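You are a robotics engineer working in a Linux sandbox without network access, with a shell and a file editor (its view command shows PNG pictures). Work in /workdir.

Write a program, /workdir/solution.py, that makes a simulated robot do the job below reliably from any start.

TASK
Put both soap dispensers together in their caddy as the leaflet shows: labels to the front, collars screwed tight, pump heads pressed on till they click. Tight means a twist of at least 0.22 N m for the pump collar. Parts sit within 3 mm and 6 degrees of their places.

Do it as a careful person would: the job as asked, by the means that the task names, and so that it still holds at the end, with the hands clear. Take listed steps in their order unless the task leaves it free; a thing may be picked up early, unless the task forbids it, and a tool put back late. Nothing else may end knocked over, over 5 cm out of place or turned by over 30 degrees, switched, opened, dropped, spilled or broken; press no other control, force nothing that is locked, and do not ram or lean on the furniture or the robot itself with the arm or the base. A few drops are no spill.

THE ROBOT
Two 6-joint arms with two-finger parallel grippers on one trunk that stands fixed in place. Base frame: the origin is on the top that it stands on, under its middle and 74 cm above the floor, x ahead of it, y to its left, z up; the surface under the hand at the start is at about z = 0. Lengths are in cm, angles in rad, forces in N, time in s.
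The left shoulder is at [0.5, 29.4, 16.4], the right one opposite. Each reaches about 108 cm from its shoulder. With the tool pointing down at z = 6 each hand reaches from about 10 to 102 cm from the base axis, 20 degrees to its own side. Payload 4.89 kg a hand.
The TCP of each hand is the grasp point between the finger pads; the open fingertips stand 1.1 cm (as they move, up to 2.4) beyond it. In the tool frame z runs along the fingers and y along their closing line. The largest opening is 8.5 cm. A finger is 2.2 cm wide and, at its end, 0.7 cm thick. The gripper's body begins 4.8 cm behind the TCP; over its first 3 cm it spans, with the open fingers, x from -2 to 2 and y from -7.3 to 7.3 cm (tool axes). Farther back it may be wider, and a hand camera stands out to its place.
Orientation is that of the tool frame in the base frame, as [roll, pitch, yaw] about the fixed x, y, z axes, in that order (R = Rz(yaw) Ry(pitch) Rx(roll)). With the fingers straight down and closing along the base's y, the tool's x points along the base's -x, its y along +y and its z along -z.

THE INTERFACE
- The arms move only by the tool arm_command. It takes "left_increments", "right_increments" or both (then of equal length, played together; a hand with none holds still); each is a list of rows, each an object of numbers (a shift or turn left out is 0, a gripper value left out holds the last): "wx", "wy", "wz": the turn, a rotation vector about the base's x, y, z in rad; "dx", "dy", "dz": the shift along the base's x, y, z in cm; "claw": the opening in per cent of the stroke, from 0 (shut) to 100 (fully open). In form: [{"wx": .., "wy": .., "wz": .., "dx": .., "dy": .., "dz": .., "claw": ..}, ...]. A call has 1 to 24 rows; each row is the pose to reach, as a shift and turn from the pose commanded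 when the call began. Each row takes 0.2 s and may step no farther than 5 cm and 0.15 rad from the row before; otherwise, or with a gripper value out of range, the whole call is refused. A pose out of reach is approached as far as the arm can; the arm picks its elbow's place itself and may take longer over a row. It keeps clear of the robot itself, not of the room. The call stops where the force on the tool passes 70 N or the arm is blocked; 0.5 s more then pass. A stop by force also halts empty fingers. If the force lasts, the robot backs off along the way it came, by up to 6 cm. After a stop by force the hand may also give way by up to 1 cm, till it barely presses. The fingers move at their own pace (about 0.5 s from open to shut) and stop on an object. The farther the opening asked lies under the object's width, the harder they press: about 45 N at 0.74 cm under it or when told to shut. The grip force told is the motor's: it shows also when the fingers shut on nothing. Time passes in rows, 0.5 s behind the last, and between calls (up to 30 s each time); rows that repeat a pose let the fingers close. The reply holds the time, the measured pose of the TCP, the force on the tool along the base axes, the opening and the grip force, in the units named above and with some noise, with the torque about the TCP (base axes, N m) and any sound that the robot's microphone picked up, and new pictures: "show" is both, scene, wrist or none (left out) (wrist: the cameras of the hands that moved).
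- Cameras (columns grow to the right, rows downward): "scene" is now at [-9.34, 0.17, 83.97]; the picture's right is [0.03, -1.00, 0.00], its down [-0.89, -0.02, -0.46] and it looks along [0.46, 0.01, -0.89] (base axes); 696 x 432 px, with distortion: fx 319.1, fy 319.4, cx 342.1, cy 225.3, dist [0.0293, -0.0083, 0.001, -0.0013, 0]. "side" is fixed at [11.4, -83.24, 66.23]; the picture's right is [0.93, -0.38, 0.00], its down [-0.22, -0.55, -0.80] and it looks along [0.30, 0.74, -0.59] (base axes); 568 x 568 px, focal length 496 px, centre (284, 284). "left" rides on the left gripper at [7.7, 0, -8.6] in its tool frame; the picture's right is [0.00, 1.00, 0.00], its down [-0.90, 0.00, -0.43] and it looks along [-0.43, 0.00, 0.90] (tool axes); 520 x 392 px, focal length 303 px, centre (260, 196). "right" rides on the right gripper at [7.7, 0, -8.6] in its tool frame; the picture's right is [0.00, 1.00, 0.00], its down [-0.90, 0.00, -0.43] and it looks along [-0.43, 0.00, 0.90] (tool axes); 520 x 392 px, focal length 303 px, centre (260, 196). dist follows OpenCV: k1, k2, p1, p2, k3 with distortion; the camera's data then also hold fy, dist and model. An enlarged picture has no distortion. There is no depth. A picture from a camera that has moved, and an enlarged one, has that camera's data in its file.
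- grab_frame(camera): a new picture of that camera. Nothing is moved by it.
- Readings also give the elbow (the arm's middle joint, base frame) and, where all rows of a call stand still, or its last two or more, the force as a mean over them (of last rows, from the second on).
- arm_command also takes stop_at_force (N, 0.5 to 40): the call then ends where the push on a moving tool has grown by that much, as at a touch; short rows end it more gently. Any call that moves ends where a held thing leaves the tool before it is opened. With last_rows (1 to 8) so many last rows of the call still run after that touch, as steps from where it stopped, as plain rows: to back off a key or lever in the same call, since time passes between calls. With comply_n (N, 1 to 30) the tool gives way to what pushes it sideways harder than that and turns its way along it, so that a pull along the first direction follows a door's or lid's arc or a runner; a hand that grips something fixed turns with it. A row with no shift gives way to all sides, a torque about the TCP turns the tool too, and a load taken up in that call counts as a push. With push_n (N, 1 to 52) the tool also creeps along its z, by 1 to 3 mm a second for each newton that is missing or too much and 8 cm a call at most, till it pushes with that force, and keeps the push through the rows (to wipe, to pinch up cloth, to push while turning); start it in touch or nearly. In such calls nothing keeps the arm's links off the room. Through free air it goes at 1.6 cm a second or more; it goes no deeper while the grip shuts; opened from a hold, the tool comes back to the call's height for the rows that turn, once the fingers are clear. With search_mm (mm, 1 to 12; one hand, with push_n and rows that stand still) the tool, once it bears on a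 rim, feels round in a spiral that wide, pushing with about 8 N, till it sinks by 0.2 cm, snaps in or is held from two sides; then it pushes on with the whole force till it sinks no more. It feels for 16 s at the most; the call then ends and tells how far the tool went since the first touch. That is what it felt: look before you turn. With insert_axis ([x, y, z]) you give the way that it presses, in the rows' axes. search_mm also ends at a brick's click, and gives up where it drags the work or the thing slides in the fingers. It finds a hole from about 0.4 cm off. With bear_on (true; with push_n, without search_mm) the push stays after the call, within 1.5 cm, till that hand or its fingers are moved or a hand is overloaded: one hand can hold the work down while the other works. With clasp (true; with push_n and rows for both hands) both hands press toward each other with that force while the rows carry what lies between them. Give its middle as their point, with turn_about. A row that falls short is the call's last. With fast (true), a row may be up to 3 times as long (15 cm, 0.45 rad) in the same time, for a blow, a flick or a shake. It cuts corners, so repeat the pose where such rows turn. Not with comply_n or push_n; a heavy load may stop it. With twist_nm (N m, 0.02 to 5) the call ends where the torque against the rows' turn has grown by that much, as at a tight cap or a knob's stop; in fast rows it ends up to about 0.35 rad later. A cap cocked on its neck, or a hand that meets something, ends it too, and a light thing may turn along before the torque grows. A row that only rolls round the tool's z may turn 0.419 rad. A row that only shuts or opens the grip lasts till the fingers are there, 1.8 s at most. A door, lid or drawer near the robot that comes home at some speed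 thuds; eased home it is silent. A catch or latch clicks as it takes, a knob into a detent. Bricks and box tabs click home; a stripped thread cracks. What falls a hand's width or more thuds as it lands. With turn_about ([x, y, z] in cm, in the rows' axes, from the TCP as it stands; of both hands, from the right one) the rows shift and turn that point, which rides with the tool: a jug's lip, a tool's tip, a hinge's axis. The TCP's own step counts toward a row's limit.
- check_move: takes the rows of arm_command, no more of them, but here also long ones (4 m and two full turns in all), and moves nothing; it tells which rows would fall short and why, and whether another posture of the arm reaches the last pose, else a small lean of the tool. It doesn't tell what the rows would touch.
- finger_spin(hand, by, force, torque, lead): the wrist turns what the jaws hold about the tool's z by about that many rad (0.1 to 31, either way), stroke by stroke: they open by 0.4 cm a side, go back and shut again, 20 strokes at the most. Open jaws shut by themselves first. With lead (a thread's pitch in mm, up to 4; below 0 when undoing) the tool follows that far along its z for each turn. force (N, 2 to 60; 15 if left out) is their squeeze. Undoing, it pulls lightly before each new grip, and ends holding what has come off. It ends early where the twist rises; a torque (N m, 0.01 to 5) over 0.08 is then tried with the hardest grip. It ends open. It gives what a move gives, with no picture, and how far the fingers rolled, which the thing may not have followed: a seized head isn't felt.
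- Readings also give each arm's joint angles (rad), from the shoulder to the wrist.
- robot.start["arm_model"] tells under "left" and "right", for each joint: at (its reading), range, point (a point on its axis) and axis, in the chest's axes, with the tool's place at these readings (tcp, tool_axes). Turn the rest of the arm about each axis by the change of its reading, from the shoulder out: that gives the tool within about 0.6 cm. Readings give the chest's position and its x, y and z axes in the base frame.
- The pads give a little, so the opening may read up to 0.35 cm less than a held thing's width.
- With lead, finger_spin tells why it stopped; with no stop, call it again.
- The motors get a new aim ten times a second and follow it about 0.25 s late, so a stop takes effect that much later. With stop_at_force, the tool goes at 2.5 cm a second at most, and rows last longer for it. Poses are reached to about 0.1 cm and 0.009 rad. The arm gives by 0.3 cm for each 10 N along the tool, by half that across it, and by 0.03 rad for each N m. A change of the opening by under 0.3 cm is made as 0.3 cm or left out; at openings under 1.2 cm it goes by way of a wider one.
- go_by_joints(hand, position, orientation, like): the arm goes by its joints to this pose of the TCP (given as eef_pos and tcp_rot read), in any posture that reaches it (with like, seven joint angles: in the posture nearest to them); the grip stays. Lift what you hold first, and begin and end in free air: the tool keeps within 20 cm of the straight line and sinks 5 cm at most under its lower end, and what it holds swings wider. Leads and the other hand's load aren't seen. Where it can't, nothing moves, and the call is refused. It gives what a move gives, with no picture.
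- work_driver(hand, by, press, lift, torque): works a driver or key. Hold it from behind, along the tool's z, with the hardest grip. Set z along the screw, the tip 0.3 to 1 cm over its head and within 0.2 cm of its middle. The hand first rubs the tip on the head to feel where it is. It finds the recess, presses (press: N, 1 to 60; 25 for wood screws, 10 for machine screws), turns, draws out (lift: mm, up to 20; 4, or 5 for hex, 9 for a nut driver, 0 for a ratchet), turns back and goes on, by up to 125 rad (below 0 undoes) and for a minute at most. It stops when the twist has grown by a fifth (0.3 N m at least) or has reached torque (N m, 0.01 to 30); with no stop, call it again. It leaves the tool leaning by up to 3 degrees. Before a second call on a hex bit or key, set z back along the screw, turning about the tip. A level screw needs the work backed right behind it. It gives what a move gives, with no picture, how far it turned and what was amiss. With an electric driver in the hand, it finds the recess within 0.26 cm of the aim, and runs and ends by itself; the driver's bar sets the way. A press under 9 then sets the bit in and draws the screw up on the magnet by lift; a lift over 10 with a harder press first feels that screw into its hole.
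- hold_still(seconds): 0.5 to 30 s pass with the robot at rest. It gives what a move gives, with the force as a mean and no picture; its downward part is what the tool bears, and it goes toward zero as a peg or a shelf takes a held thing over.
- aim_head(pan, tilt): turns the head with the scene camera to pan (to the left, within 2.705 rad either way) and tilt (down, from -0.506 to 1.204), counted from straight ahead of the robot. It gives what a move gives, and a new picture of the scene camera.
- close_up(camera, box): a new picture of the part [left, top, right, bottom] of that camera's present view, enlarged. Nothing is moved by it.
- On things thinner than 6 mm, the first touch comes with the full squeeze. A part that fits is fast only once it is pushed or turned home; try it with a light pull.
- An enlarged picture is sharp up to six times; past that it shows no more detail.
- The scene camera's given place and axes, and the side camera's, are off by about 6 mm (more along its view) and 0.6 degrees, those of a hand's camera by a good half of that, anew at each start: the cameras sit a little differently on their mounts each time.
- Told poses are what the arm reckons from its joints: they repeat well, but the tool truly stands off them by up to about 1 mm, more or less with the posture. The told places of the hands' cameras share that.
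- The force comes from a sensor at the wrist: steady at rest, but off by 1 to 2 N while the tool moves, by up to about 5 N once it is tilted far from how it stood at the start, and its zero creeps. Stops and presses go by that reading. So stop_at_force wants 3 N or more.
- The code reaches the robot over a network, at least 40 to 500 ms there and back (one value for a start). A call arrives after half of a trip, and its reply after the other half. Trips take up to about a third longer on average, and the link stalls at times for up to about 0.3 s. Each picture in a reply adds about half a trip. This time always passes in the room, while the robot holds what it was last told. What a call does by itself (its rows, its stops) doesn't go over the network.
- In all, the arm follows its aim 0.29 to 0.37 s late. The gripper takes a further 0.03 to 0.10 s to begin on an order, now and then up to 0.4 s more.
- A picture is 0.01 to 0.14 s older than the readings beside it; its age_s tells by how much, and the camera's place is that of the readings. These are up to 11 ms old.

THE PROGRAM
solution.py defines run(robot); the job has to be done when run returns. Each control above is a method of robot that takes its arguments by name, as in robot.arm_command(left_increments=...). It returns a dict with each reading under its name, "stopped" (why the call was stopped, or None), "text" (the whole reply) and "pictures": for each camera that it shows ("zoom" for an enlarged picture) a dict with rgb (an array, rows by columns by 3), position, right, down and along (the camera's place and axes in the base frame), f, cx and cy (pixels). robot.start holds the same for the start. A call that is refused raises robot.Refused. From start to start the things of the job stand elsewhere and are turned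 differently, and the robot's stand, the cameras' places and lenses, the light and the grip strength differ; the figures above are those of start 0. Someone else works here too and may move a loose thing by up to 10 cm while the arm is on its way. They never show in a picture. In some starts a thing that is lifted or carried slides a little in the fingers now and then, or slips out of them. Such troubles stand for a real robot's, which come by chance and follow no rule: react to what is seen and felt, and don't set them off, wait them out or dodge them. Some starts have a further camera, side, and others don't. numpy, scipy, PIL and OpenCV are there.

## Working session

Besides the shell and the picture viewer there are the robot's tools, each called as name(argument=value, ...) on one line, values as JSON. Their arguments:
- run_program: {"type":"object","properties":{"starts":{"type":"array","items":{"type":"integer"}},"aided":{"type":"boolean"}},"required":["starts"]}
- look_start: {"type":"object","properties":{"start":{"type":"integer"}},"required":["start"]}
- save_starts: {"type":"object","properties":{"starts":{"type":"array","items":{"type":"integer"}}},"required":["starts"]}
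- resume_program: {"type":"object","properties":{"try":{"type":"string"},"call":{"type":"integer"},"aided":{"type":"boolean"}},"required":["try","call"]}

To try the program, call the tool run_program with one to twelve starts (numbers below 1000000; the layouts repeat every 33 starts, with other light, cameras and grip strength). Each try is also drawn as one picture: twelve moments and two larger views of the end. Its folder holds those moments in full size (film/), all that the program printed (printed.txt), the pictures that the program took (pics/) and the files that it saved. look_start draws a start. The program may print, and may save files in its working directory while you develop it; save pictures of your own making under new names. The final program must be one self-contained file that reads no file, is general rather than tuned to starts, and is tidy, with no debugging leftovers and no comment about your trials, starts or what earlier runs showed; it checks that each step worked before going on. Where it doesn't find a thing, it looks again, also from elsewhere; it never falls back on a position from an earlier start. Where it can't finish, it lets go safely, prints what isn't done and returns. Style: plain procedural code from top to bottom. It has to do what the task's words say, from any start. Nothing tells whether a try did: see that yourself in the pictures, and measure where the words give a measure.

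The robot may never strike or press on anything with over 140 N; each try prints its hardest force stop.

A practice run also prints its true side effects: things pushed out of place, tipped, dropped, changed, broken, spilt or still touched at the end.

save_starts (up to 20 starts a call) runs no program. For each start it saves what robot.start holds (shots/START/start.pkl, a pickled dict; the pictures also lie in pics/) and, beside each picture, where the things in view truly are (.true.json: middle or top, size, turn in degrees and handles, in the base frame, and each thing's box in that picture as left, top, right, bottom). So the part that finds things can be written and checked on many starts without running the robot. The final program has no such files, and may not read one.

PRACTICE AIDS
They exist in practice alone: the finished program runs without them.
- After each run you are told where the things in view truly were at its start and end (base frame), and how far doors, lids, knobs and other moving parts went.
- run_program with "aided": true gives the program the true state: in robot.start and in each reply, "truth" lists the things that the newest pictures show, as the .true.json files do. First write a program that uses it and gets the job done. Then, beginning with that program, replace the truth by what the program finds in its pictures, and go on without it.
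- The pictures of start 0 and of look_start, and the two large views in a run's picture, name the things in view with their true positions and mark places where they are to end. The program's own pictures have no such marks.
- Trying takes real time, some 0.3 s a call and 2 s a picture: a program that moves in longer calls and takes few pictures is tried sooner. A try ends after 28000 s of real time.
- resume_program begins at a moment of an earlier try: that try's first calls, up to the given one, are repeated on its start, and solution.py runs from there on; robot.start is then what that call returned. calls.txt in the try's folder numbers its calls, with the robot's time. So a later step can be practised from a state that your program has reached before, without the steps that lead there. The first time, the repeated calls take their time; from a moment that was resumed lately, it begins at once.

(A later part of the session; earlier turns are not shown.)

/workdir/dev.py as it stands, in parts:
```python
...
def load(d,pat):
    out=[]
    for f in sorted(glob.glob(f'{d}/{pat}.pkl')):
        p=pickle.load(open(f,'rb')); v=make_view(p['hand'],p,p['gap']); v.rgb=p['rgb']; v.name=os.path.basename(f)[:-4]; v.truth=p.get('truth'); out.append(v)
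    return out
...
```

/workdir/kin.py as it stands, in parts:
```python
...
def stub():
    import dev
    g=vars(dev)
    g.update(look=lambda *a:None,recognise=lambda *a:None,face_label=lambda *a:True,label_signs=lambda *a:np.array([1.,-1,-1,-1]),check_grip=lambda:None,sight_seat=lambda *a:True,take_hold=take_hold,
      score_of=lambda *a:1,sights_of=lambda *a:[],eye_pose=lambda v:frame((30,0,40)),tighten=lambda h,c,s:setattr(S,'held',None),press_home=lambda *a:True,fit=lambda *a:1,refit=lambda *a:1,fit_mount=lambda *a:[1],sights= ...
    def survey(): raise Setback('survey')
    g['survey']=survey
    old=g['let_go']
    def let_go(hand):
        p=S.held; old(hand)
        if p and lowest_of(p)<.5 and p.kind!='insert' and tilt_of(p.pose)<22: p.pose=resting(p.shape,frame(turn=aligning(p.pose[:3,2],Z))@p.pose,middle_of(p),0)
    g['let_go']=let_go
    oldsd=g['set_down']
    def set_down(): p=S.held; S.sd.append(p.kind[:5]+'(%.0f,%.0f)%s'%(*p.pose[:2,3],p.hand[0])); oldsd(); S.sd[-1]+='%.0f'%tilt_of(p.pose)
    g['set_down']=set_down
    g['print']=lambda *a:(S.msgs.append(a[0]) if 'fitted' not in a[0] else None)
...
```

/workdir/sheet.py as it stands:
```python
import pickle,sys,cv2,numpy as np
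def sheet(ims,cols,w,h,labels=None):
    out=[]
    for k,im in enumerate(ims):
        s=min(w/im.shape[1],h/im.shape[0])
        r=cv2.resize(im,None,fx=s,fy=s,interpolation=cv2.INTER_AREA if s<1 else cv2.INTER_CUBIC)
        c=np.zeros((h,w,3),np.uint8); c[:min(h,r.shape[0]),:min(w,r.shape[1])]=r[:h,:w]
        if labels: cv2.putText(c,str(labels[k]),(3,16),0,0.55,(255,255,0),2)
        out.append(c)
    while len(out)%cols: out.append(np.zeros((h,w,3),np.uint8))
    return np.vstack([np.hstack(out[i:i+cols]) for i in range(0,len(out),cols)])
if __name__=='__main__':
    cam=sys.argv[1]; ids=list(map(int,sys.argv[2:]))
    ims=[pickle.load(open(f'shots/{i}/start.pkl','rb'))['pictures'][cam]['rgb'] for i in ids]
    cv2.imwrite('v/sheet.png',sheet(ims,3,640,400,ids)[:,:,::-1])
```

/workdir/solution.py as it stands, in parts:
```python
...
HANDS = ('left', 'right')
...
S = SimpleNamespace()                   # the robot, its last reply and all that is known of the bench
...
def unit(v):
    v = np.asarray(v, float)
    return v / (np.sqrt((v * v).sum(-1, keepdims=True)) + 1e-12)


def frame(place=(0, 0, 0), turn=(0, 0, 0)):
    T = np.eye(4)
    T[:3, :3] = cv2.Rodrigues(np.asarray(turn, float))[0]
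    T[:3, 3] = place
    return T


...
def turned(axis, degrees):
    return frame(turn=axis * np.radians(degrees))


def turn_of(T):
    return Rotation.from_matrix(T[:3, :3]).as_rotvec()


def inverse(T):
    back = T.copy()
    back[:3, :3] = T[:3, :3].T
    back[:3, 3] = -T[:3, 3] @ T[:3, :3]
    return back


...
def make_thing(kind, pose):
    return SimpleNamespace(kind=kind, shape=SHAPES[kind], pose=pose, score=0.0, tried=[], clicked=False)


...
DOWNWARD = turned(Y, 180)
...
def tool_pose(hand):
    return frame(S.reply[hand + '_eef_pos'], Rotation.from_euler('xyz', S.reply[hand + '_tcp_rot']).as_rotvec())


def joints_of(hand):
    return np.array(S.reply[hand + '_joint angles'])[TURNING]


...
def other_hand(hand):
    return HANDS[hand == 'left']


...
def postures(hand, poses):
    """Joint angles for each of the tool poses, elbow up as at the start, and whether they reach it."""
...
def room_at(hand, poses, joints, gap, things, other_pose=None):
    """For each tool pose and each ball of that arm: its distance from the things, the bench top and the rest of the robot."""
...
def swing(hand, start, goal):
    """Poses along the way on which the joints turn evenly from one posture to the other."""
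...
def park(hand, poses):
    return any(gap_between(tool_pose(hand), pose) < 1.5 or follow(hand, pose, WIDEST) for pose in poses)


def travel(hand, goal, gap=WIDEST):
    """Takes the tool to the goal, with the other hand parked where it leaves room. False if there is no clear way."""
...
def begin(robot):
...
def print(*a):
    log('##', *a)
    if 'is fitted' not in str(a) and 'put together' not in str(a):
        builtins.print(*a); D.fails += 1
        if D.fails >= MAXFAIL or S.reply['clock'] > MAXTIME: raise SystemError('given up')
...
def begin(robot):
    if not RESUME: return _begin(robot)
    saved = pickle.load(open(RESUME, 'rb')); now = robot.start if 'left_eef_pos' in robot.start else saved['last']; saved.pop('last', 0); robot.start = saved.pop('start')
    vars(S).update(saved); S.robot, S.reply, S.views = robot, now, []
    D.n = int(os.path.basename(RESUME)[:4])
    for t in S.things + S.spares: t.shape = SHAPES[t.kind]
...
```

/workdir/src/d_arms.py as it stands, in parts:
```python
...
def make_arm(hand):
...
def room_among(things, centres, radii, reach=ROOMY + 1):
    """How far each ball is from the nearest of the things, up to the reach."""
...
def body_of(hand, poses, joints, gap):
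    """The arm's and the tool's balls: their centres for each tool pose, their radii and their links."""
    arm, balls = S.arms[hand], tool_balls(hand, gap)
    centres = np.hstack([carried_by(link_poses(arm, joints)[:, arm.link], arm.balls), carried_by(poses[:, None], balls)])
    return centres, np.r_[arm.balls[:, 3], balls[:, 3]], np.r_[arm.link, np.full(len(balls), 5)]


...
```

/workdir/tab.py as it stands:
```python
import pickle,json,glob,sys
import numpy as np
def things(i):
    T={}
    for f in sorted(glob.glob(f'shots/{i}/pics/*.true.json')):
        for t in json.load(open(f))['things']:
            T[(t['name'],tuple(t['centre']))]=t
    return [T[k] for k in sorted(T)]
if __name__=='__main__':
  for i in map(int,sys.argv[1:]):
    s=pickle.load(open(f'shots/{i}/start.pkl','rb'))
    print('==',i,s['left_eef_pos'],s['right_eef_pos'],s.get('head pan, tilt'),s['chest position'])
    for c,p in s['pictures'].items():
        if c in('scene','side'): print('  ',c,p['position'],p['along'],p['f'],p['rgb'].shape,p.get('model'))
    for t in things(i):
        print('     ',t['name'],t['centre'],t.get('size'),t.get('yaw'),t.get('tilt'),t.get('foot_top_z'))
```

run_program(starts=[0,5,8,9], aided=true)

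```text
start 0: the program ran to its end; ended at 547 s after 213 calls; force stops 0; side effects: none; picture: runs/021_start0/film.png
truly, at the start (base frame, cm): soap caddy middle [31.6, -1.8, 1.8], turned -76.0 degrees; hand soap bottle middle [26.4, 8.6, 5.3], turned 103.0 degrees; neck seal middle [30.4, 34.0, 1.4], turned -135.0 degrees; pump insert middle [43.5, -20.5, 8.1], turned -90.0 degrees; stem sleeve middle [17.2, 4.9, 0.6], turned -58.0 degrees; dish soap bottle middle [43.7, 41.1, 6.1], turned -130.0 degrees; neck seal middle [26.9, 24.2, 1.4], turned 69.0 degrees; pump insert middle [43.5, -29.5, 8.1], turned -90.0 degrees; stem sleeve middle [20.7, -25.7, 0.6], turned 8.0 degrees; pump collar middle [28.0, -17.0, 2.0], turned -90.0 degrees; pump head middle [34.6, -20.5, 2.1], turned -90.0 degrees; pump collar middle [28.0, -33.0, 2.0], turned -90.0 degrees; pump head middle [34.6, -29.5, 2.1], turned -90.0 degrees; leaflet middle [58.3, 0.0, 13.3], turned -93.0 degrees; napkin middle [37.2, -53.3, 2.7], its own corners [[41.1, -53.1, 0.6], [45.0, -59.4, 2.5], [28.7, -66.2, 0.7], [29.4, -41.4, 4.4]], 36% lying open; linen basket middle [37.0, -55.5, 3.3], turned -90.0 degrees
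truly, at the end (base frame, cm): soap caddy middle [31.6, -1.8, 1.8], turned -76.0 degrees; hand soap bottle middle [30.5, 2.7, 6.5], turned -79.0 degrees; neck seal middle [32.7, -6.3, 11.9], turned 166.0 degrees; pump insert middle [32.7, -6.3, 9.0], turned -62.0 degrees; stem sleeve middle [17.2, 4.9, 0.6], turned -58.0 degrees; dish soap bottle middle [32.7, -6.2, 6.5], turned -76.0 degrees; neck seal middle [30.5, 2.7, 11.9], turned 34.0 degrees; pump insert middle [30.5, 2.7, 9.0], turned -50.0 degrees; stem sleeve middle [20.7, -25.7, 0.6], turned 8.0 degrees; pump collar middle [30.5, 2.7, 11.8], turned -98.0 degrees; pump head middle [34.7, -20.5, 2.1], turned -90.0 degrees; pump collar middle [28.0, -33.0, 2.0], turned -90.0 degrees; pump head middle [34.7, -29.5, 2.1], turned -90.0 degrees; pump board middle [36.0, -25.0, 5.7], turned -90.0 degrees; napkin middle [37.2, -53.3, 2.7], its own corners [[41.1, -53.1, 0.6], [45.0, -59.4, 2.5], [28.7, -66.2, 0.7], [29.4, -41.4, 4.4]], 36% lying open; linen basket middle [37.0, -55.5, 3.3], turned -90.0 degrees
364 s: the fingers met something on their way to the collar
469 s: the right arm was held up
516 s: the fingers met something on their way to the collar
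526 s: the fingers met something on their way to the collar
537 s: the fingers met something on their way to the collar
547 s: the fingers met something on their way to the collar

start 5: the program ran to its end; ended at 190 s after 77 calls; force stops 0; side effects: none; picture: runs/021_start5/film.png
truly, at the start (base frame, cm): soap caddy middle [32.9, 13.5, 1.8], turned -108.0 degrees; hand soap bottle middle [21.8, 58.2, 2.7], turned 91.0 degrees; neck seal middle [29.0, 40.5, 1.4], turned 88.0 degrees; pump insert middle [43.5, -5.5, 8.1], turned -90.0 degrees; stem sleeve middle [21.0, -18.5, 0.6], turned -82.0 degrees; dish soap bottle middle [19.6, 40.0, 6.1], turned 143.0 degrees; neck seal middle [42.8, 24.6, 0.4], turned -3.0 degrees; pump insert middle [43.5, -14.5, 8.1], turned -90.0 degrees; stem sleeve middle [19.4, 6.7, 0.6], turned 151.0 degrees; pump collar middle [28.0, -2.0, 2.0], turned -90.0 degrees; pump head middle [34.6, -5.5, 2.1], turned -90.0 degrees; pump collar middle [28.0, -18.0, 2.0], turned -90.0 degrees; pump head middle [34.6, -14.5, 2.1], turned -90.0 degrees; leaflet middle [57.8, 14.2, 13.3], turned -92.0 degrees; bottle board middle [32.8, 40.6, 0.7], turned -83.0 degrees; pump board middle [36.0, -10.0, 5.7], turned -90.0 degrees
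truly, at the end (base frame, cm): soap caddy middle [32.9, 13.5, 1.8], turned -108.0 degrees; hand soap bottle middle [21.8, 58.2, 2.7], turned 91.0 degrees; neck seal middle [29.0, 40.5, 1.4], turned 88.0 degrees; pump insert middle [43.5, -5.5, 8.1], turned -90.0 degrees; stem sleeve middle [21.0, -18.5, 0.6], turned -82.0 degrees; dish soap bottle middle [19.6, 40.0, 6.1], turned 143.0 degrees; neck seal middle [42.8, 24.6, 0.4], turned -3.0 degrees; pump insert middle [43.5, -14.5, 8.1], turned -90.0 degrees; stem sleeve middle [19.4, 6.7, 0.6], turned 151.0 degrees; pump collar middle [28.0, -2.0, 2.0], turned -90.0 degrees; pump head middle [34.6, -5.5, 2.1], turned -90.0 degrees; pump collar middle [28.0, -18.0, 2.0], turned -90.0 degrees; pump head middle [34.6, -14.5, 2.1], turned -90.0 degrees; bottle board middle [32.8, 40.6, 0.7], turned -83.0 degrees; napkin middle [37.2, -38.3, 2.7], its own corners [[41.1, -38.1, 0.6], [45.0, -44.4, 2.5], [28.7, -51.2, 0.7], [29.4, -26.4, 4.4]], 36% lying open; linen basket middle [37.0, -40.5, 3.3], turned -90.0 degrees
108 s: the fingers met something on their way to the green bottle
140 s: the fingers met something on their way to the green bottle
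173 s: the fingers met something on their way to the green bottle
189 s: the amber bottle cannot be reached

start 8: the program ran to its end; ended at 219 s after 85 calls; force stops 0; side effects: none; picture: runs/021_start8/film.png
truly, at the start (base frame, cm): soap caddy middle [35.6, 9.3, 1.8], turned -72.0 degrees; hand soap bottle middle [15.2, 27.6, 2.7], turned -91.0 degrees; neck seal middle [16.9, 13.9, 0.4], turned -179.0 degrees; pump insert middle [43.5, -10.5, 8.1], turned -90.0 degrees; stem sleeve middle [50.7, -14.3, 0.6], turned -161.0 degrees; dish soap bottle middle [20.6, 43.0, 5.7], turned -73.0 degrees; neck seal middle [24.8, 3.1, 0.4], turned 137.0 degrees; pump insert middle [43.5, -19.5, 8.1], turned -90.0 degrees; stem sleeve middle [39.5, -9.0, 1.6], turned 179.0 degrees; pump collar middle [28.0, -7.0, 2.0], turned -90.0 degrees; pump head middle [34.7, -10.5, 2.1], turned -90.0 degrees; pump collar middle [28.0, -23.0, 2.0], turned -90.0 degrees; pump head middle [34.7, -19.5, 2.1], turned -90.0 degrees; leaflet middle [57.0, 10.0, 13.3], turned -90.0 degrees; napkin middle [37.3, -43.3, 2.7], its own corners [[41.1, -43.1, 0.6], [45.0, -49.4, 2.5], [28.7, -56.2, 0.7], [29.4, -31.4, 4.4]], 36% lying open; linen basket middle [37.0, -45.5, 3.3], turned -90.0 degrees
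truly, at the end (base frame, cm): soap caddy middle [35.6, 9.3, 1.8], turned -72.0 degrees; hand soap bottle middle [7.7, 26.7, 2.7], turned -91.0 degrees; neck seal middle [16.9, 13.9, 0.4], turned -179.0 degrees; pump insert middle [43.5, -10.5, 8.1], turned -90.0 degrees; stem sleeve middle [50.7, -14.3, 0.6], turned -161.0 degrees; dish soap bottle middle [20.6, 43.0, 5.7], turned -73.0 degrees; neck seal middle [24.8, 3.1, 0.4], turned 137.0 degrees; pump insert middle [43.5, -19.5, 8.1], turned -90.0 degrees; stem sleeve middle [39.5, -9.0, 1.6], turned 179.0 degrees; pump collar middle [28.0, -7.0, 2.0], turned -90.0 degrees; pump head middle [34.7, -10.5, 2.1], turned -90.0 degrees; pump collar middle [28.0, -23.0, 2.0], turned -90.0 degrees; pump head middle [34.7, -19.5, 2.1], turned -90.0 degrees; bottle board middle [33.6, 32.4, 0.7], turned -93.0 degrees
109 s: the amber bottle is not where it was seen
180 s: the fingers met something on their way to the amber bottle
195 s: the left arm was held up on its way
219 s: the fingers met something on their way to the green bottle

start 9: the program ran to its end; ended at 296 s after 109 calls; force stops 0; side effects: none; picture: runs/021_start9/film.png
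truly, at the start (base frame, cm): soap caddy middle [33.4, 0.4, 1.8], turned -83.0 degrees; hand soap bottle middle [22.7, 41.9, 2.7], turned 16.0 degrees; neck seal middle [20.6, 20.2, 0.4], turned -2.0 degrees; pump insert middle [43.5, -20.5, 8.1], turned -90.0 degrees; stem sleeve middle [22.2, -15.8, 0.6], turned -17.0 degrees; dish soap bottle middle [34.8, 20.1, 6.7], turned 9.0 degrees; neck seal middle [54.0, 26.4, 0.4], turned 83.0 degrees; pump insert middle [43.5, -29.5, 8.1], turned -90.0 degrees; stem sleeve middle [21.9, -5.1, 0.6], turned 57.0 degrees; pump collar middle [29.5, -15.8, 2.0], turned -14.0 degrees; pump head middle [34.7, -20.5, 2.1], turned -90.0 degrees; pump collar middle [28.0, -33.0, 2.0], turned -90.0 degrees; pump head middle [34.7, -29.5, 2.1], turned -90.0 degrees; leaflet middle [59.4, 0.5, 13.3], turned -87.0 degrees; bottle board middle [35.0, 24.0, 0.7], turned -90.0 degrees; pump board middle [36.0, -25.0, 5.7], turned -90.0 degrees
truly, at the end (base frame, cm): soap caddy middle [33.4, 0.4, 1.8], turned -83.0 degrees; hand soap bottle middle [22.7, 41.9, 2.7], turned 16.0 degrees; neck seal middle [20.6, 20.2, 0.4], turned -2.0 degrees; pump insert middle [43.5, -20.5, 8.1], turned -90.0 degrees; stem sleeve middle [22.2, -15.8, 0.6], turned -17.0 degrees; dish soap bottle middle [33.9, -4.1, 6.5], turned -83.0 degrees; neck seal middle [54.0, 26.4, 0.4], turned 83.0 degrees; pump insert middle [43.5, -29.5, 8.1], turned -90.0 degrees; stem sleeve middle [21.9, -5.1, 0.6], turned 57.0 degrees; pump collar middle [29.5, -15.8, 2.0], turned -14.0 degrees; pump head middle [34.7, -20.5, 2.1], turned -90.0 degrees; pump collar middle [28.0, -33.0, 2.0], turned -90.0 degrees; pump head middle [34.7, -29.5, 2.1], turned -90.0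 degrees; bottle board middle [35.0, 24.0, 0.7], turned -90.0 degrees
164 s: the fingers met something on their way to the amber bottle
208 s: the fingers met something on their way to the amber bottle
251 s: the fingers met something on their way to the amber bottle
296 s: the fingers met something on their way to the amber bottle
```

```bash
cd /workdir; sed -i "s/fit=lambda \*a:1,refit/fit=lambda t,*a:setattr(t,'score',.5) or 1,refit/" kin.py; for s in 0 5 8 9; do echo "=== $s"; grep -B4 '^## .*\(met some\|held up\|not where\|cannot\)' runs/021_start$s/log.txt | grep -v 'close_up\|^--' | cut -c1-270 | head -22; done
```

```text
=== 0
    recognise collar 0.66 at[ 28.09 -32.97   1.  ] tilt0.0 yaw-1 err[ 0.09  0.03 -0.  ] truetilt0 dyaw179
    plan 90 right cost-0.7 gap4.9 directTrue p[ 28.09 -32.97   3.62] z[-0. -0. -1.] y[-0.48  0.88 -0.  ]
160 361s R grasp<fetch<install n1  p[ 28.04 -32.97   9.71] tilt0 yaw28 gap4.88 g0 F[ 0.5 -0.4  0.2]  
161 364s R feel<grasp<fetch<install n13 {'stop_at_force': 8} p[ 28.12 -32.98   3.91] tilt0 yaw29 gap4.88 g0 F[ 0.2 -0.3  0.2]  right hand out of reach, approached as far as the arm can: row 13 (row 13: the arm would meet the robot's body; short by 0.3 cm and 0.0 rad)
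## 364 s: the fingers met something on their way to the collar
177 397s R feel<put_on<install n14 {'stop_at_force': 5} p[30.67  2.68 14.35] tilt0 yaw89 gap3.55 g35 F[ 0.2 -0.2  0.7] STOP stopped in row 14 (right hand): touch 
178 465s R tighten<install n0 {'by': 25, 'force': 20, 'torque': 0.3, 'lead': 3} p[30.49  2.7  13.54] tilt1 yaw-101 gap5.24 g0 F[ 0.5 -0.2  0.1]  fingers rolled: 19.024 | strokes: 7
179 467s R set_gap<tighten<install n1  p[30.49  2.7  13.54] tilt1 yaw-101 gap4.71 g0 F[ 0.5 -0.2  0. ]  
180 469s R glide<tighten<install n20  p[30.76  2.48 13.53] tilt0 yaw-130 gap4.71 g0 F[0.2 0.3 0.2]  right hand out of reach, approached as far as the arm can: row 5 (row 5: joint 6 at its end (1 is at the shoulder); short by 0.3 cm and 0.14 rad)
## 469 s: the right arm was held up
    recognise collar 0.63 at[ 28.03 -32.96   1.  ] tilt0.0 yaw0 err[ 0.03  0.04 -0.  ] truetilt0 dyaw-180
    plan 92 right cost-0.7 gap4.9 directTrue p[ 28.03 -32.96   3.62] z[ 0. -0. -1.] y[ 0.87 -0.49  0.  ]
197 512s R grasp<fetch<install n1  p[ 28.12 -32.97   9.66] tilt0 yaw-120 gap5.04 g0 F[0.4 0.1 0.1]  
198 516s R feel<grasp<fetch<install n13 {'stop_at_force': 8} p[ 28.06 -32.98   4.06] tilt0 yaw-120 gap5.04 g0 F[ 0.5 -0.2  0.2]  right hand out of reach, approached as far as the arm can: row 13 (row 13: the arm would meet the robot's body; short by 0.4 cm and 0.0 rad)
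## 516 s: the fingers met something on their way to the collar
    recognise collar 0.64 at[ 28.03 -32.97   1.  ] tilt0.0 yaw3 err[0.03 0.03 0.  ] truetilt0 dyaw-177
    plan 90 right cost-0.7 gap4.9 directTrue p[ 28.03 -32.97   3.62] z[ 0. -0. -1.] y[1.   0.05 0.  ]
202 522s R grasp<fetch<install n1  p[ 28.01 -32.94   9.6 ] tilt0 yaw-88 gap5.04 g0 F[0.5 0.2 0.2]  
203 526s R feel<grasp<fetch<install n13 {'stop_at_force': 8} p[ 28.06 -32.95   3.99] tilt0 yaw-88 gap5.04 g0 F[ 0.5 -0.1  0.6]  right hand out of reach, approached as far as the arm can: row 13 (row 13: the arm would meet the robot's body; short by 0.3 cm and 0.0 rad)
## 526 s: the fingers met something on their way to the collar
    recognise collar 0.67 at[ 28.08 -32.99   1.  ] tilt0.0 yaw6 err[ 0.08  0.01 -0.  ] truetilt0 dyaw-174
    plan 90 right cost-0.7 gap4.9 directTrue p[ 28.08 -32.99   3.62] z[-0. -0. -1.] y[ 0.4   0.92 -0.  ]
=== 5
    label True [ 1.38  0.   -1.52 -8.6 ] green bottle 0.51 at[20.56 40.2   0.56] tilt10.7 yaw52 err[-0.08  0.04  0.01] truetilt11 dyaw-1
    plan 26 left cost0.9 gap7.4 directTrue p[19.39 39.83  7.91] z[-0.23  0.34 -0.91] y[-0.61 -0.78 -0.14]
46 103s L grasp<fetch<install n1  p[21.47 36.83 16.14] tilt24 yaw146 gap7.44 g0 F[-0.6  0.5  0.2]  
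47 108s L feel<grasp<fetch<install n20 {'stop_at_force': 8} p[19.61 39.53  8.67] tilt24 yaw145 gap7.44 g0 F[0.  0.6 1. ]  left hand out of reach, approached as far as the arm can: row 19 (row 19: the arm would meet the robot's body; short by 0.4 cm and 0.0 rad)
## 108 s: the fingers met something on their way to the green bottle
    label True [ 0.97  0.   -1.7  -8.59] green bottle 0.56 at[20.57 40.17  0.61] tilt10.6 yaw53 err[-0.06 -0.    0.06] truetilt11 dyaw0
    plan 26 left cost3.9 gap7.4 directTrue p[19.42 39.79  7.96] z[-0.24  0.33 -0.91] y[-0.59 -0.8  -0.13]
57 136s L grasp<fetch<install n1  p[21.58 36.83 16.19] tilt24 yaw146 gap7.44 g0 F[0.8 0.4 1. ]  
58 140s L feel<grasp<fetch<install n19 {'stop_at_force': 8} p[19.42 39.63  8.27] tilt24 yaw147 gap7.44 g0 F[-0.1 -0.1  0.2]  left hand out of reach, approached as far as the arm can: row 19 (row 19: the arm would meet the robot's body; short by 0.3 cm and 0.0 rad)
## 140 s: the fingers met something on their way to the green bottle
    label True [ 1.14  0.   -1.56 -8.81] green bottle 0.54 at[20.56 40.2   0.58] tilt10.7 yaw53 err[-0.08  0.04  0.04] truetilt11 dyaw0
    plan 26 left cost6.9 gap7.4 directTrue p[19.4  39.83  7.93] z[-0.23  0.33 -0.91] y[-0.6  -0.79 -0.13]
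68 169s L grasp<fetch<install n1  p[21.53 36.91 16.16] tilt24 yaw146 gap7.44 g0 F[0.5 1.1 0.3]  
69 173s L feel<grasp<fetch<install n19 {'stop_at_force': 8} p[19.51 39.57  8.61] tilt24 yaw146 gap7.44 g0 F[-0.5  0.  -0.5]  left hand out of reach, approached as far as the arm can: row 19 (row 19: the arm would meet the robot's body; short by 0.8 cm and 0.0 rad)
## 173 s: the fingers met something on their way to the green bottle
76 189s L travel<reach_one<inspect<grasp n6  p[25.14 49.03 22.5 ] tilt35 yaw11 gap8.52 g0 F[-1.2  0.4  0.8]  
    recognise amber bottle 0.49 at[21.82 52.69  2.66] tilt90.0 yaw-46 err[-0.04  0.14 -0.04] truetilt90 dyaw-47
    label False [  0.     0.   -11.39  -2.25] amber bottle 0.49 at[21.82 52.69  2.66] tilt90.0 yaw-46 err[-0.04  0.14 -0.04] truetilt90 dyaw-47
## 189 s: the amber bottle cannot be reached
=== 8
44 107s R travel<grasp<fetch<install n20  p[29.42 20.91 17.71] tilt13 yaw0 gap7.41 g0 F[ 0.2 -0.7 -1.3]  
45 109s R travel<grasp<fetch<install n5  p[16.35 27.8  11.84] tilt15 yaw-1 gap7.41 g0 F[-0.1 -1.1 -0.9]  
    recognise amber bottle 0.14 at[12.56 29.4   0.78] tilt14.7 yaw-179 err[3.15 1.59 3.54] truetilt90 dyaw2
## 109 s: the amber bottle is not where it was seen
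    recognise amber bottle 0.44 at[13.27 26.67  2.66] tilt90.0 yaw4 err[-0.08  0.1  -0.04] truetilt90 dyaw-175
    label True [  0.    -2.46 -20.09  -1.27] amber bottle 0.44 at[13.27 26.67  2.66] tilt90.0 yaw4 err[-0.08  0.1  -0.04] truetilt90 dyaw-175
    plan 20 right cost14.2 gap7.4 directFalse p[ 6.02 26.83  3.11] z[ 0.5  -0.01 -0.87] y[0.02 1.   0.  ]
70 180s R grasp<fetch<install n2  p[ 8.54 26.84 11.85] tilt14 yaw-1 gap7.41 g0 F[ 0.1 -1.3 -0.4]  right hand out of reach, approached as far as the arm can: row 1 (row 1: the arm would meet the other arm; short by 1.1 cm and 0.105 rad)
## 180 s: the fingers met something on their way to the amber bottle
72 187s R park<travel<reach_one<inspect n6  p[ 40.   -45.96  42.05] tilt0 yaw-0 gap8.53 g0 F[ 0.7 -0.7 -0.6]  
73 190s L travel<reach_one<inspect<grasp n11  p[17.74 15.16 18.62] tilt55 yaw30 gap8.53 g0 F[-1.3  1.  -0.9]  
75 195s L travel<reach_one<inspect<grasp n19  p[13.15 30.98 24.85] tilt18 yaw-80 gap8.53 g0 F[-0.2 -0.3  0.7]  left hand out of reach, approached as far as the arm can: row 17 (row 17: the arm would meet the robot's body; short by 0.7 cm and 0.087 rad)
## 195 s: the left arm was held up on its way
    label True [ 1.87  0.   -1.85  0.  ] green bottle 0.42 at[20.61 43.04  0.  ] tilt0.0 yaw-163 err[ 0.01  0.04 -0.05] truetilt0 dyaw-0
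    plan 6 right cost2.7 gap7.4 directTrue p[20.61 43.04  7.52] z[ 0. -0. -1.] y[-0.96 -0.29  0.  ]
84 216s R grasp<fetch<install n1  p[20.64 43.01 16.48] tilt0 yaw107 gap7.41 g0 F[ 0.  -0.4  0.3]  
85 219s R feel<grasp<fetch<install n19 {'stop_at_force': 8} p[20.63 43.06 13.46] tilt0 yaw107 gap7.41 g0 F[-0.4 -0.1 -0.5]  right hand out of reach, approached as far as the arm can: row 8 (row 8: the arm would meet the other arm; short by 0.4 cm and 0.0 rad)
## 219 s: the fingers met something on their way to the green bottle
=== 9
    label True [16.31 -0.84  0.   -1.73] amber bottle 0.37 at[24.33 36.58  2.67] tilt90.0 yaw13 err[ 0.02  0.09 -0.03] truetilt90 dyaw87
    plan 12 right cost17.9 gap7.4 directFalse p[22.34 43.29  3.18] z[-0. -0. -1.] y[ 0.96  0.28 -0.  ]
69 160s R grasp<fetch<install n1  p[22.33 43.31 12.23] tilt0 yaw-74 gap7.41 g0 F[-0.6 -0.1 -0.1]  
70 164s R feel<grasp<fetch<install n19 {'stop_at_force': 8} p[22.41 43.21  4.52] tilt0 yaw-74 gap7.41 g0 F[ 0.1 -0.3  0.4]  right hand out of reach, approached as far as the arm can: row 17 (row 17: the arm would meet the robot's body; short by 0.4 cm and 0.0 rad)
## 164 s: the fingers met something on their way to the amber bottle
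    label True [17.95 -1.2   0.   -1.97] amber bottle 0.37 at[24.33 36.58  2.67] tilt90.0 yaw30 err[ 0.03  0.1  -0.03] truetilt90 dyaw104
    plan 12 right cost20.9 gap7.4 directFalse p[22.34 43.29  3.18] z[-0. -0. -1.] y[ 0.96  0.28 -0.  ]
82 204s R grasp<fetch<install n1  p[22.39 43.3  12.19] tilt0 yaw-74 gap7.41 g0 F[-0.1 -0.6  0.4]  
83 208s R feel<grasp<fetch<install n19 {'stop_at_force': 8} p[22.35 43.3   4.54] tilt0 yaw-73 gap7.41 g0 F[-0.3  0.3 -0.1]  right hand out of reach, approached as far as the arm can: row 17 (row 17: the arm would meet the robot's body; short by 0.4 cm and 0.0 rad)
## 208 s: the fingers met something on their way to the amber bottle
    label True [17.28 -1.22  0.   -2.1 ] amber bottle 0.37 at[24.32 36.59  2.67] tilt90.0 yaw-124 err[ 0.01  0.11 -0.03] truetilt90 dyaw-50
    plan 12 right cost23.9 gap7.4 directFalse p[22.33 43.3   3.18] z[ 0.  0. -1.] y[0.96 0.29 0.  ]
95 247s R grasp<fetch<install n1  p[22.29 43.23 12.15] tilt0 yaw-73 gap7.41 g0 F[-0.2 -0.5 -0.5]  
96 251s R feel<grasp<fetch<install n19 {'stop_at_force': 8} p[22.4  43.33  4.54] tilt0 yaw-73 gap7.41 g0 F[-0.4 -0.1  0.2]  right hand out of reach, approached as far as the arm can: row 17 (row 17: the arm would meet the robot's body; short by 0.3 cm and 0.0 rad)
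## 251 s: the fingers met something on their way to the amber bottle
    label True [17.26 -1.34  0.   -1.99] amber bottle 0.37 at[24.32 36.57  2.67] tilt90.0 yaw62 err[ 0.03  0.09 -0.03] truetilt90 dyaw136
    plan 12 right cost26.9 gap7.4 directFalse p[22.35 43.29  3.18] z[-0. -0. -1.] y[ 0.96  0.28 -0.  ]
108 292s R grasp<fetch<install n1  p[22.43 43.22 12.2 ] tilt0 yaw-74 gap7.41 g0 F[-0.6  0.1 -0.3]  
109 296s R feel<grasp<fetch<install n19 {'stop_at_force': 8} p[22.26 43.31  4.6 ] tilt0 yaw-74 gap7.41 g0 F[-0.1 -0.1  0.5]  right hand out of reach, approached as far as the arm can: row 17 (row 17: the arm would meet the robot's body; short by 0.4 cm and 0.0 rad)
## 296 s: the fingers met something on their way to the amber bottle
```

```bash
cd /workdir && cat > probe_tail.py <<'EOF'


import pickle, time
def rows_for(hand, poses):
    now = tool_pose(hand)
    return [dict(zip(('dx', 'dy', 'dz', 'wx', 'wy', 'wz'), np.r_[(pose - now)[:3, 3], turn_of(pose @ inverse(now))].tolist())) for pose in poses]
def run(robot):
    begin(robot); S.things = [t for t in S.things if t.kind != 'walls'] + [make_thing('unknown', np.eye(4))]
    seed = int(abs(robot.start['left_eef_pos'][0]) * 100); rng = np.random.default_rng(seed); out = []; t0 = time.time()
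    for hand in HANDS:
        sg = 1 if hand == 'left' else -1
        travel(hand, frame((40, 14 * sg, 40)) @ DOWNWARD)
        other = other_hand(hand); park(other, [frame((40, -46 * sg, 42)) @ DOWNWARD]); things = [t for t in S.things if t.kind != 'unknown']; n = 0
        while n < 230:
            mode = rng.integers(3); N = 60
            if mode == 0: a, r = rng.uniform(-1.9, 1.3, N), rng.uniform(8, 30, N); P = np.c_[6 + r * np.cos(a), (42 + r * np.sin(a)) * sg, rng.uniform(1, 16, N)]
            elif mode == 1: P = np.c_[rng.uniform(2, 34, N), rng.uniform(-58, -10, N) * sg, rng.uniform(1, 16, N)]
            else: P = np.c_[rng.uniform(2, 28, N), rng.uniform(-25, 30, N) * sg, rng.uniform(1, 40, N)]
            T = np.array([frame(p) @ turned(Z, rng.uniform(0, 360)) @ turned(Y, rng.choice([0, rng.uniform(0, 65), rng.uniform(0, 65)])) @ turned(Z, rng.uniform(0, 360)) @ DOWNWARD for p in P])
            d = unit(rng.normal(size=(N, 3)) + (0.9, 0, 0.7)); pre = np.array([frame(12 * v) @ t for v, t in zip(d, T)])
            q, ok = postures(hand, T); q2, ok2 = postures(hand, pre)
            ra, rb = (room_at(hand, a, b, 8.5, things, tool_pose(other)).min(1) for a, b in ((T, q), (pre, q2)))
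            for i in np.flatnonzero(ok & ok2 & (ra < 0.5) & (rb > 2.9))[:4]:
                way = swing(hand, joints_of(hand), q2[i]); way = way[::-1][::max(1, len(way) // 8)][::-1]
                try: r = robot.check_move(**{hand + '_increments': rows_for(hand, way + [T[i]])}); text = r['text']
                except robot.Refused as e: text = 'REFUSED ' + str(e)
                out.append(dict(hand=hand, way=way + [T[i]], now=tool_pose(hand), other=joints_of(other), other_pose=tool_pose(other), text=text)); n += 1
                if len(out) < 3: print(text[:400])
            pickle.dump(dict(start={k: v for k, v in robot.start.items() if k != 'pictures'}, out=out), open('probe.p', 'wb'))
            if time.time() - t0 > (330 if hand == 'left' else 660): break
    print(len(out))
EOF
cat src/[a-y]_*.py probe_tail.py > solution.py; python -m py_compile solution.py
```

```text
(no output)
```

run_program(starts=[10,12,7], aided=true)

```text
start 10: the program ran to its end; ended at 206 s after 468 calls; force stops 0; side effects: none; picture: runs/022_start10/film.png
truly, at the start (base frame, cm): soap caddy middle [28.5, -4.4, 1.8], turned -79.0 degrees; hand soap bottle middle [15.4, 17.7, 5.7], turned -144.0 degrees; neck seal middle [29.1, 22.4, 1.4], turned -69.0 degrees; pump insert middle [38.5, -25.5, 8.1], turned -90.0 degrees; stem sleeve middle [39.5, -15.0, 0.6], turned 7.0 degrees; dish soap bottle middle [32.2, 14.3, 6.7], turned -120.0 degrees; neck seal middle [26.0, 37.9, 0.4], turned -98.0 degrees; pump insert middle [38.5, -34.5, 8.1], turned -90.0 degrees; stem sleeve middle [15.8, -13.2, 0.6], turned 83.0 degrees; pump collar middle [22.3, -20.5, 2.0], turned -100.0 degrees; pump head middle [29.7, -25.5, 2.1], turned -90.0 degrees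; pump collar middle [23.0, -38.0, 2.0], turned -90.0 degrees; pump head middle [29.7, -34.5, 2.1], turned -90.0 degrees; leaflet middle [53.7, -7.4, 13.3], turned -92.0 degrees; pump board middle [31.0, -30.0, 5.7], turned -90.0 degrees; napkin middle [32.3, -58.3, 2.7], its own corners [[36.1, -58.1, 0.6], [40.0, -64.4, 2.5], [23.7, -71.2, 0.7], [24.4, -46.4, 4.4]], 36% lying open
truly, at the end (base frame, cm): soap caddy middle [28.5, -4.4, 1.8], turned -79.0 degrees; hand soap bottle middle [15.4, 17.7, 5.7], turned -144.0 degrees; neck seal middle [29.1, 22.4, 1.4], turned -69.0 degrees; pump insert middle [38.5, -25.5, 8.1], turned -90.0 degrees; stem sleeve middle [39.5, -15.0, 0.6], turned 7.0 degrees; dish soap bottle middle [32.2, 14.3, 6.7], turned -120.0 degrees; neck seal middle [26.0, 37.9, 0.4], turned -98.0 degrees; pump insert middle [38.5, -34.5, 8.1], turned -90.0 degrees; stem sleeve middle [15.8, -13.2, 0.6], turned 83.0 degrees; pump collar middle [22.3, -20.5, 2.0], turned -100.0 degrees; pump head middle [29.7, -25.5, 2.1], turned -90.0 degrees; pump collar middle [23.0, -38.0, 2.0], turned -90.0 degrees; pump head middle [29.7, -34.5, 2.1], turned -90.0 degrees; leaflet middle [53.7, -7.4, 13.3], turned -92.0 degrees; pump board middle [31.0, -30.0, 5.7], turned -90.0 degrees
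left hand would fall short: row 10, 11 (row 10: joint 6 at its end (1 is at the shoulder); short by 0.9 cm and 0.785 rad; no clear posture reaches the last pose from here)
left hand would fall short: row 10, 11 (row 10: joint 6 at its end (1 is at the shoulder); short by 1.1 cm and 0.803 rad; no clear posture reaches the last pose from here)
464

start 12: the program ran to its end; ended at 134 s after 470 calls; force stops 0; side effects: none; picture: runs/022_start12/film.png
truly, at the start (base frame, cm): soap caddy middle [33.9, 7.2, 1.8], turned -92.0 degrees; hand soap bottle middle [41.1, 39.2, 6.7], turned 3.0 degrees; neck seal middle [10.8, 25.2, 0.4], turned 116.0 degrees; pump insert middle [43.5, -10.5, 8.1], turned -90.0 degrees; stem sleeve middle [15.9, -6.5, 0.6], turned 48.0 degrees; dish soap bottle middle [19.3, 21.8, 5.7], turned -94.0 degrees; neck seal middle [39.8, 26.4, 1.4], turned -141.0 degrees; pump insert middle [43.5, -19.5, 8.1], turned -90.0 degrees; stem sleeve middle [26.0, 6.8, 0.6], turned 18.0 degrees; pump collar middle [28.0, -7.0, 2.0], turned -90.0 degrees; pump head middle [34.6, -10.5, 2.1], turned -90.0 degrees; pump collar middle [28.0, -23.0, 2.0], turned -90.0 degrees; pump head middle [34.6, -19.5, 2.1], turned -90.0 degrees; leaflet middle [59.8, 10.1, 13.3], turned -90.0 degrees; bottle board middle [35.0, 34.0, 0.7], turned -90.0 degrees; pump board middle [36.0, -15.0, 5.7], turned -90.0 degrees
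truly, at the end (base frame, cm): soap caddy middle [33.9, 7.2, 1.8], turned -92.0 degrees; hand soap bottle middle [41.1, 39.2, 6.7], turned 3.0 degrees; neck seal middle [10.8, 25.2, 0.4], turned 116.0 degrees; pump insert middle [43.5, -10.5, 8.1], turned -90.0 degrees; stem sleeve middle [15.9, -6.5, 0.6], turned 48.0 degrees; dish soap bottle middle [19.3, 21.8, 5.7], turned -94.0 degrees; neck seal middle [39.8, 26.4, 1.4], turned -141.0 degrees; pump insert middle [43.5, -19.5, 8.1], turned -90.0 degrees; stem sleeve middle [26.0, 6.8, 0.6], turned 18.0 degrees; pump collar middle [28.0, -7.0, 2.0], turned -90.0 degrees; pump head middle [34.6, -10.5, 2.1], turned -90.0 degrees; pump collar middle [28.0, -23.0, 2.0], turned -90.0 degrees; pump head middle [34.6, -19.5, 2.1], turned -90.0 degrees; pump board middle [36.0, -15.0, 5.7], turned -90.0 degrees; leaflet middle [59.8, 10.1, 13.3], turned -90.0 degrees
left hand would fall short: row 9, 10, 11 (row 9: joint 6 at its end (1 is at the shoulder); short by 0.8 cm and 0.82 rad; no clear posture reaches the last pose from here; it does with the tool turned by [-0.506, -0.122, 0.0] rad about the base axes)
left hand would fall short: row 9, 10 (row 9: joint 6 at its end (1 is at the shoulder); short by 0.6 cm and 0.82 rad; another posture of the arm reaches the last pose)
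466

start 7: the program ran to its end; ended at 210 s after 465 calls; force stops 0; side effects: none; picture: runs/022_start7/film.png
truly, at the start (base frame, cm): soap caddy middle [36.3, 10.5, 1.8], turned -74.0 degrees; hand soap bottle middle [22.8, 16.1, 5.7], turned 125.0 degrees; neck seal middle [39.9, 36.3, 1.4], turned -15.0 degrees; pump insert middle [43.5, -10.5, 8.1], turned -90.0 degrees; stem sleeve middle [22.1, -7.1, 0.6], turned -106.0 degrees; dish soap bottle middle [42.9, 46.1, 5.7], turned 137.0 degrees; neck seal middle [20.2, 25.8, 0.4], turned 103.0 degrees; pump insert middle [43.5, -19.5, 8.1], turned -90.0 degrees; stem sleeve middle [23.0, 5.9, 0.6], turned -84.0 degrees; pump collar middle [28.0, -7.0, 2.0], turned -90.0 degrees; pump head middle [35.0, -11.6, 2.1], turned 98.0 degrees; pump collar middle [28.0, -23.0, 2.0], turned -90.0 degrees; pump head middle [34.6, -19.5, 2.1], turned -90.0 degrees; leaflet middle [58.1, 10.6, 13.3], turned -89.0 degrees; pump board middle [36.0, -15.0, 5.7], turned -90.0 degrees; napkin middle [37.2, -43.3, 2.7], its own corners [[41.1, -43.1, 0.6], [45.0, -49.4, 2.5], [28.7, -56.2, 0.7], [29.4, -31.4, 4.4]], 36% lying open
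truly, at the end (base frame, cm): soap caddy middle [36.3, 10.5, 1.8], turned -74.0 degrees; hand soap bottle middle [22.8, 16.1, 5.7], turned 125.0 degrees; neck seal middle [39.9, 36.3, 1.4], turned -15.0 degrees; pump insert middle [43.5, -10.5, 8.1], turned -90.0 degrees; stem sleeve middle [22.1, -7.1, 0.6], turned -106.0 degrees; dish soap bottle middle [42.9, 46.1, 5.7], turned 137.0 degrees; neck seal middle [20.2, 25.8, 0.4], turned 103.0 degrees; pump insert middle [43.5, -19.5, 8.1], turned -90.0 degrees; stem sleeve middle [23.0, 5.9, 0.6], turned -84.0 degrees; pump collar middle [28.0, -7.0, 2.0], turned -90.0 degrees; pump head middle [35.0, -11.6, 2.1], turned 98.0 degrees; pump collar middle [28.0, -23.0, 2.0], turned -90.0 degrees; pump head middle [34.6, -19.5, 2.1], turned -90.0 degrees; pump board middle [36.0, -15.0, 5.7], turned -90.0 degrees; leaflet middle [58.1, 10.6, 13.3], turned -89.0 degrees
left hand would fall short: row 9, 10 (row 9: joint 6 at its end (1 is at the shoulder); short by 0.9 cm and 0.925 rad; no clear posture reaches the last pose from here; it does with the tool turned by [-0.157, 0.209, 0.035] rad about the base axes)
left hand would fall short: row 13 (row 13: the arm would meet the other arm; short by 5.1 cm and 0.0 rad; no clear posture reaches the last pose from here; it does with the tool turned by [-0.419, 0.314, 0.0] rad about the base axes)
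461
```

```bash
cd /workdir; cat > probe_load.py <<'EOF'
import sys,re; sys.path.insert(0,'/workdir')
from dev import *
def probes(pattern='runs/022_*/probe.p'):
    out=[]
    for f in sorted(glob.glob(pattern)):
        d=pickle.load(open(f,'rb')); st=d['start']; st['pictures']=None
        S.robot=SimpleNamespace(start=st); S.arms={h:make_arm(h) for h in HANDS}
        for o in d['out']:
            m=re.search(r'\(row (\d+): ([^;]*?)(?: \(1 is[^)]*\))?; short by ([\d.]+) cm and ([\d.]+) rad',o['text'])
            o['arms']=S.arms; o['why']=m.group(2) if m else ('ok' if 'REFUSED' not in o['text'] else 'refused')
            if m: o['row'],o['short'],o['rad']=int(m.group(1)),float(m.group(3)),float(m.group(4))
            out.append(o)
    return out
if __name__=='__main__':
    P=probes(); import collections
    print(collections.Counter((o['why'],o.get('row',0)==len(o['way'])) for o in P))
    print([o['text'] for o in P if o['why'] in('ok',)][:1],[o['text'] for o in P if o['why'] in('refused',)][:2])
    st=S.robot.start; print(np.array(st['arm_model']['left']['range']),S.arms['left'].points,S.arms['left'].axes,S.arms['left'].at,S.arms['left'].tool[:3,3], S.arms['left'].limits)
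    for o in [o for o in P if 'joint 6' in o['why']][:8]:
        S.arms=o['arms']; q,ok=postures(o['hand'],np.array(o['way'])); print(o['hand'],o['row'],o['rad'],q[:,5].round(2))
EOF
python probe_load.py
```

```text
Counter({('ok', False): 455, ("the arm would meet the robot's body", True): 443, ('the arm would meet the other arm', True): 309, ('joint 6 at its end', False): 146, ('the arm would meet the other arm', False): 32, ("the arm would meet the robot's body", False): 5, ('joint 6 at its end', True): 1})
['every row is in reach'] []
[[-2.967  2.967]
 [-1.658  1.955]
 [ 0.     0.   ]
 [ 0.035  2.862]
 [-1.152  4.765]
 [-2.967  2.967]
 [-3.054  3.054]] [[ 6.02 41.98 16.4 ]
 [ 7.43 28.25 16.4 ]
 [12.35 41.93 58.44]
 [51.34 45.94 58.14]
 [52.64 33.3  58.14]
 [62.6  34.32 48.15]] [[ 0.     0.    -1.   ]
 [-0.102  0.995  0.   ]
 [-0.102  0.995  0.   ]
 [ 0.102 -0.995  0.   ]
 [ 0.995  0.102  0.001]
 [-0.001  0.     1.   ]] [-0.102  0.149  1.43   1.579  1.57  -0.102] [62.6  34.32 33.95] [[-2.867  2.867]
 [-1.558  1.855]
 [ 0.305  2.822]
 [-1.052  4.665]
 [ 0.4    2.742]
 [-2.954  2.954]]
left 10 0.785 [ 0.27 -0.03 -0.33 -0.64 -0.94 -1.25 -1.56 -1.86 -2.18 -2.48 -2.38]
left 10 0.803 [ 0.28 -0.02 -0.32 -0.62 -0.91 -1.21 -1.51 -1.81 -2.1  -2.4  -2.24]
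left 8 0.733 [ 0.27 -0.12 -0.51 -0.9  -1.3  -1.69 -2.08 -2.47 -2.86 -2.82]
left 9 1.134 [ 0.19 -0.09 -0.38 -0.66 -0.94 -1.22 -1.5  -1.79 -2.07 -2.34 -2.2 ]
left 9 1.309 [0.55 0.71 0.88 1.04 1.21 1.38 1.54 1.7  1.87 1.28]
left 8 1.134 [0.45 0.71 0.97 1.24 1.51 1.78 2.07 2.35 2.65 2.56]
left 9 1.658 [0.51 0.63 0.75 0.87 1.   1.12 1.24 1.37 1.49 0.99]
left 9 1.012 [ 0.17 -0.12 -0.42 -0.71 -1.01 -1.31 -1.61 -1.9  -2.19 -2.  ]
```

```bash
cd /workdir && cat >> probe_load.py <<'EOF'
def table(pattern='runs/022_*/probe.p'):
    """boundary poses and free poses with joints"""
    rows=[]
    for o in probes(pattern):
        S.arms=o['arms']; W=np.array([o['now'],*o['way']])
        if o['why']=='ok': T=W[-1]
        elif 'meet' in o['why'] and o['row']==len(o['way']) and o['rad']<.02: T=W[-1].copy(); T[:3,3]+=unit(W[-2,:3,3]-W[-1,:3,3])*o['short']
        else: continue
        q,ok=postures(o['hand'],T[None])
        if ok[0]: rows.append(dict(hand=o['hand'],T=T,q=q[0],why={'ok':'ok'}.get(o['why'],o['why'][-4:].strip()),other=o['other'],other_pose=o['other_pose'],arms=o['arms'],short=o.get('short',0)))
    return rows
EOF
cat > /tmp/q.py <<'EOF'
from probe_load import *
R=table(); pickle.dump(R,open('/tmp/R.p','wb')); S.held=None
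import collections; G=collections.defaultdict(list)
for o in R:
    S.arms=o['arms']; h=o['hand']; oh=other_hand(h)
    c,r,l=body_of(h,o['T'][None],o['q'][None],8.5); c2,r2,l2=body_of(oh,o['other_pose'][None],o['other'][None],8.5); c,c2=c[0],c2[0]
    cand={}
    if o['why']=='arm':
        d=np.linalg.norm(c[:,None]-c2[None],axis=2)-r[:,None]-r2[None]; i,j=np.unravel_index(d.argmin(),d.shape); cand[(l[i],'o%d'%l2[j])]=(d.min(),i)
    elif o['why']=='body':
        d=np.linalg.norm(c[:,None]-c[None],axis=2)-r[:,None]-r[None]; d[~(((l[:,None]>2)&(l[None]<2))|((l[:,None]==5)&(l[None]==2)))]=99; i,j=np.unravel_index(d.argmin(),d.shape); cand[(l[i],'s%d'%l[j])]=(d.min(),i)
        for nm,t in [('ownbase',make_thing('arm base',frame((*S.arms[h].points[0,:2],0)))),('othbase',make_thing('arm base',frame((*S.arms[oh].points[0,:2],0)))),('mast',make_thing('mast',np.eye(4)))]:
            d=room_among([t],c,r,30.); d[l<(2 if nm=='ownbase' else 1)]=99; cand[(l[d.argmin()],nm)]=(d.min(),d.argmin())
    else: continue
    k=min(cand,key=lambda k:cand[k][0]); G[(o['why'],int(k[0]),k[1])].append((cand[k][0],o['short']))
for k in sorted(G): v=np.array(G[k]); print(k,len(v),np.percentile(v[:,0],[0,10,50,90,100]).round(1),'short',np.percentile(v[:,1],[50,100]).round(1))
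EOF
PYTHONPATH=. OPENBLAS_NUM_THREADS=1 python /tmp/q.py | tail -30
```

```text
Traceback (most recent call last):
  File "/tmp/q.py", line 1, in <module>
    from probe_load import *
  File "/workdir/probe_load.py", line 2, in <module>
    from dev import *
  File "/workdir/dev.py", line 2, in <module>
    for _f in sorted(glob.glob('/workdir/src/[a-y]_*.py')): exec(compile(open(_f).read(),_f,'exec'))
                                                            ~~~~^^^^^^^^^^^^^^^^^^^^^^^^^^^^^^^^^^^^
  File "/workdir/src/a_geometry.py", line 6, in <module>
    import cv2
ModuleNotFoundError: No module named 'cv2'
```

```bash
cd /workdir && sed -i "1i import sys; sys.path.insert(0,'/workdir')" /tmp/q.py && OPENBLAS_NUM_THREADS=1 python /tmp/q.py | tail -30
```

```text
('arm', 4, 'o0') 14 [-0.9  0.1  0.8  1.9  2.1] short [2.9 7.3]
('arm', 4, 'o1') 12 [-1.7  0.7  1.2  2.6  3.9] short [4.  8.6]
('arm', 5, 'o0') 193 [-1.  -0.3  0.9  2.2  4.5] short [4.  9.5]
('arm', 5, 'o1') 90 [-1.6 -0.8  1.2  3.5  7.4] short [ 4.6 11.8]
('body', 1, 'mast') 37 [-5.1 -2.7  0.   2.1  2.3] short [4.1 9.5]
('body', 2, 'mast') 6 [-1.2 -0.8  0.2  1.5  1.9] short [4.6 5.4]
('body', 3, 'ownbase') 30 [0.1 0.2 0.9 2.7 3.4] short [2.  9.4]
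('body', 4, 'mast') 6 [-3.3 -3.3 -2.8 -0.6  0.4] short [2.1 2.8]
('body', 5, 'mast') 22 [-4.6 -3.6 -2.  -0.1  2.7] short [2.2 8. ]
('body', 5, 'othbase') 1 [2.9 2.9 2.9 2.9 2.9] short [5.2 5.2]
('body', 5, 'ownbase') 19 [-0.   0.3  1.6  3.   3.9] short [5.  7.9]
('body', 5, 's0') 319 [-0.2  0.8  1.8  2.5  3.2] short [ 5.6 11.5]
('body', 5, 's1') 1 [2.4 2.4 2.4 2.4 2.4] short [7.4 7.4]
('body', 5, 's2') 1 [2.7 2.7 2.7 2.7 2.7] short [4.6 4.6]
```

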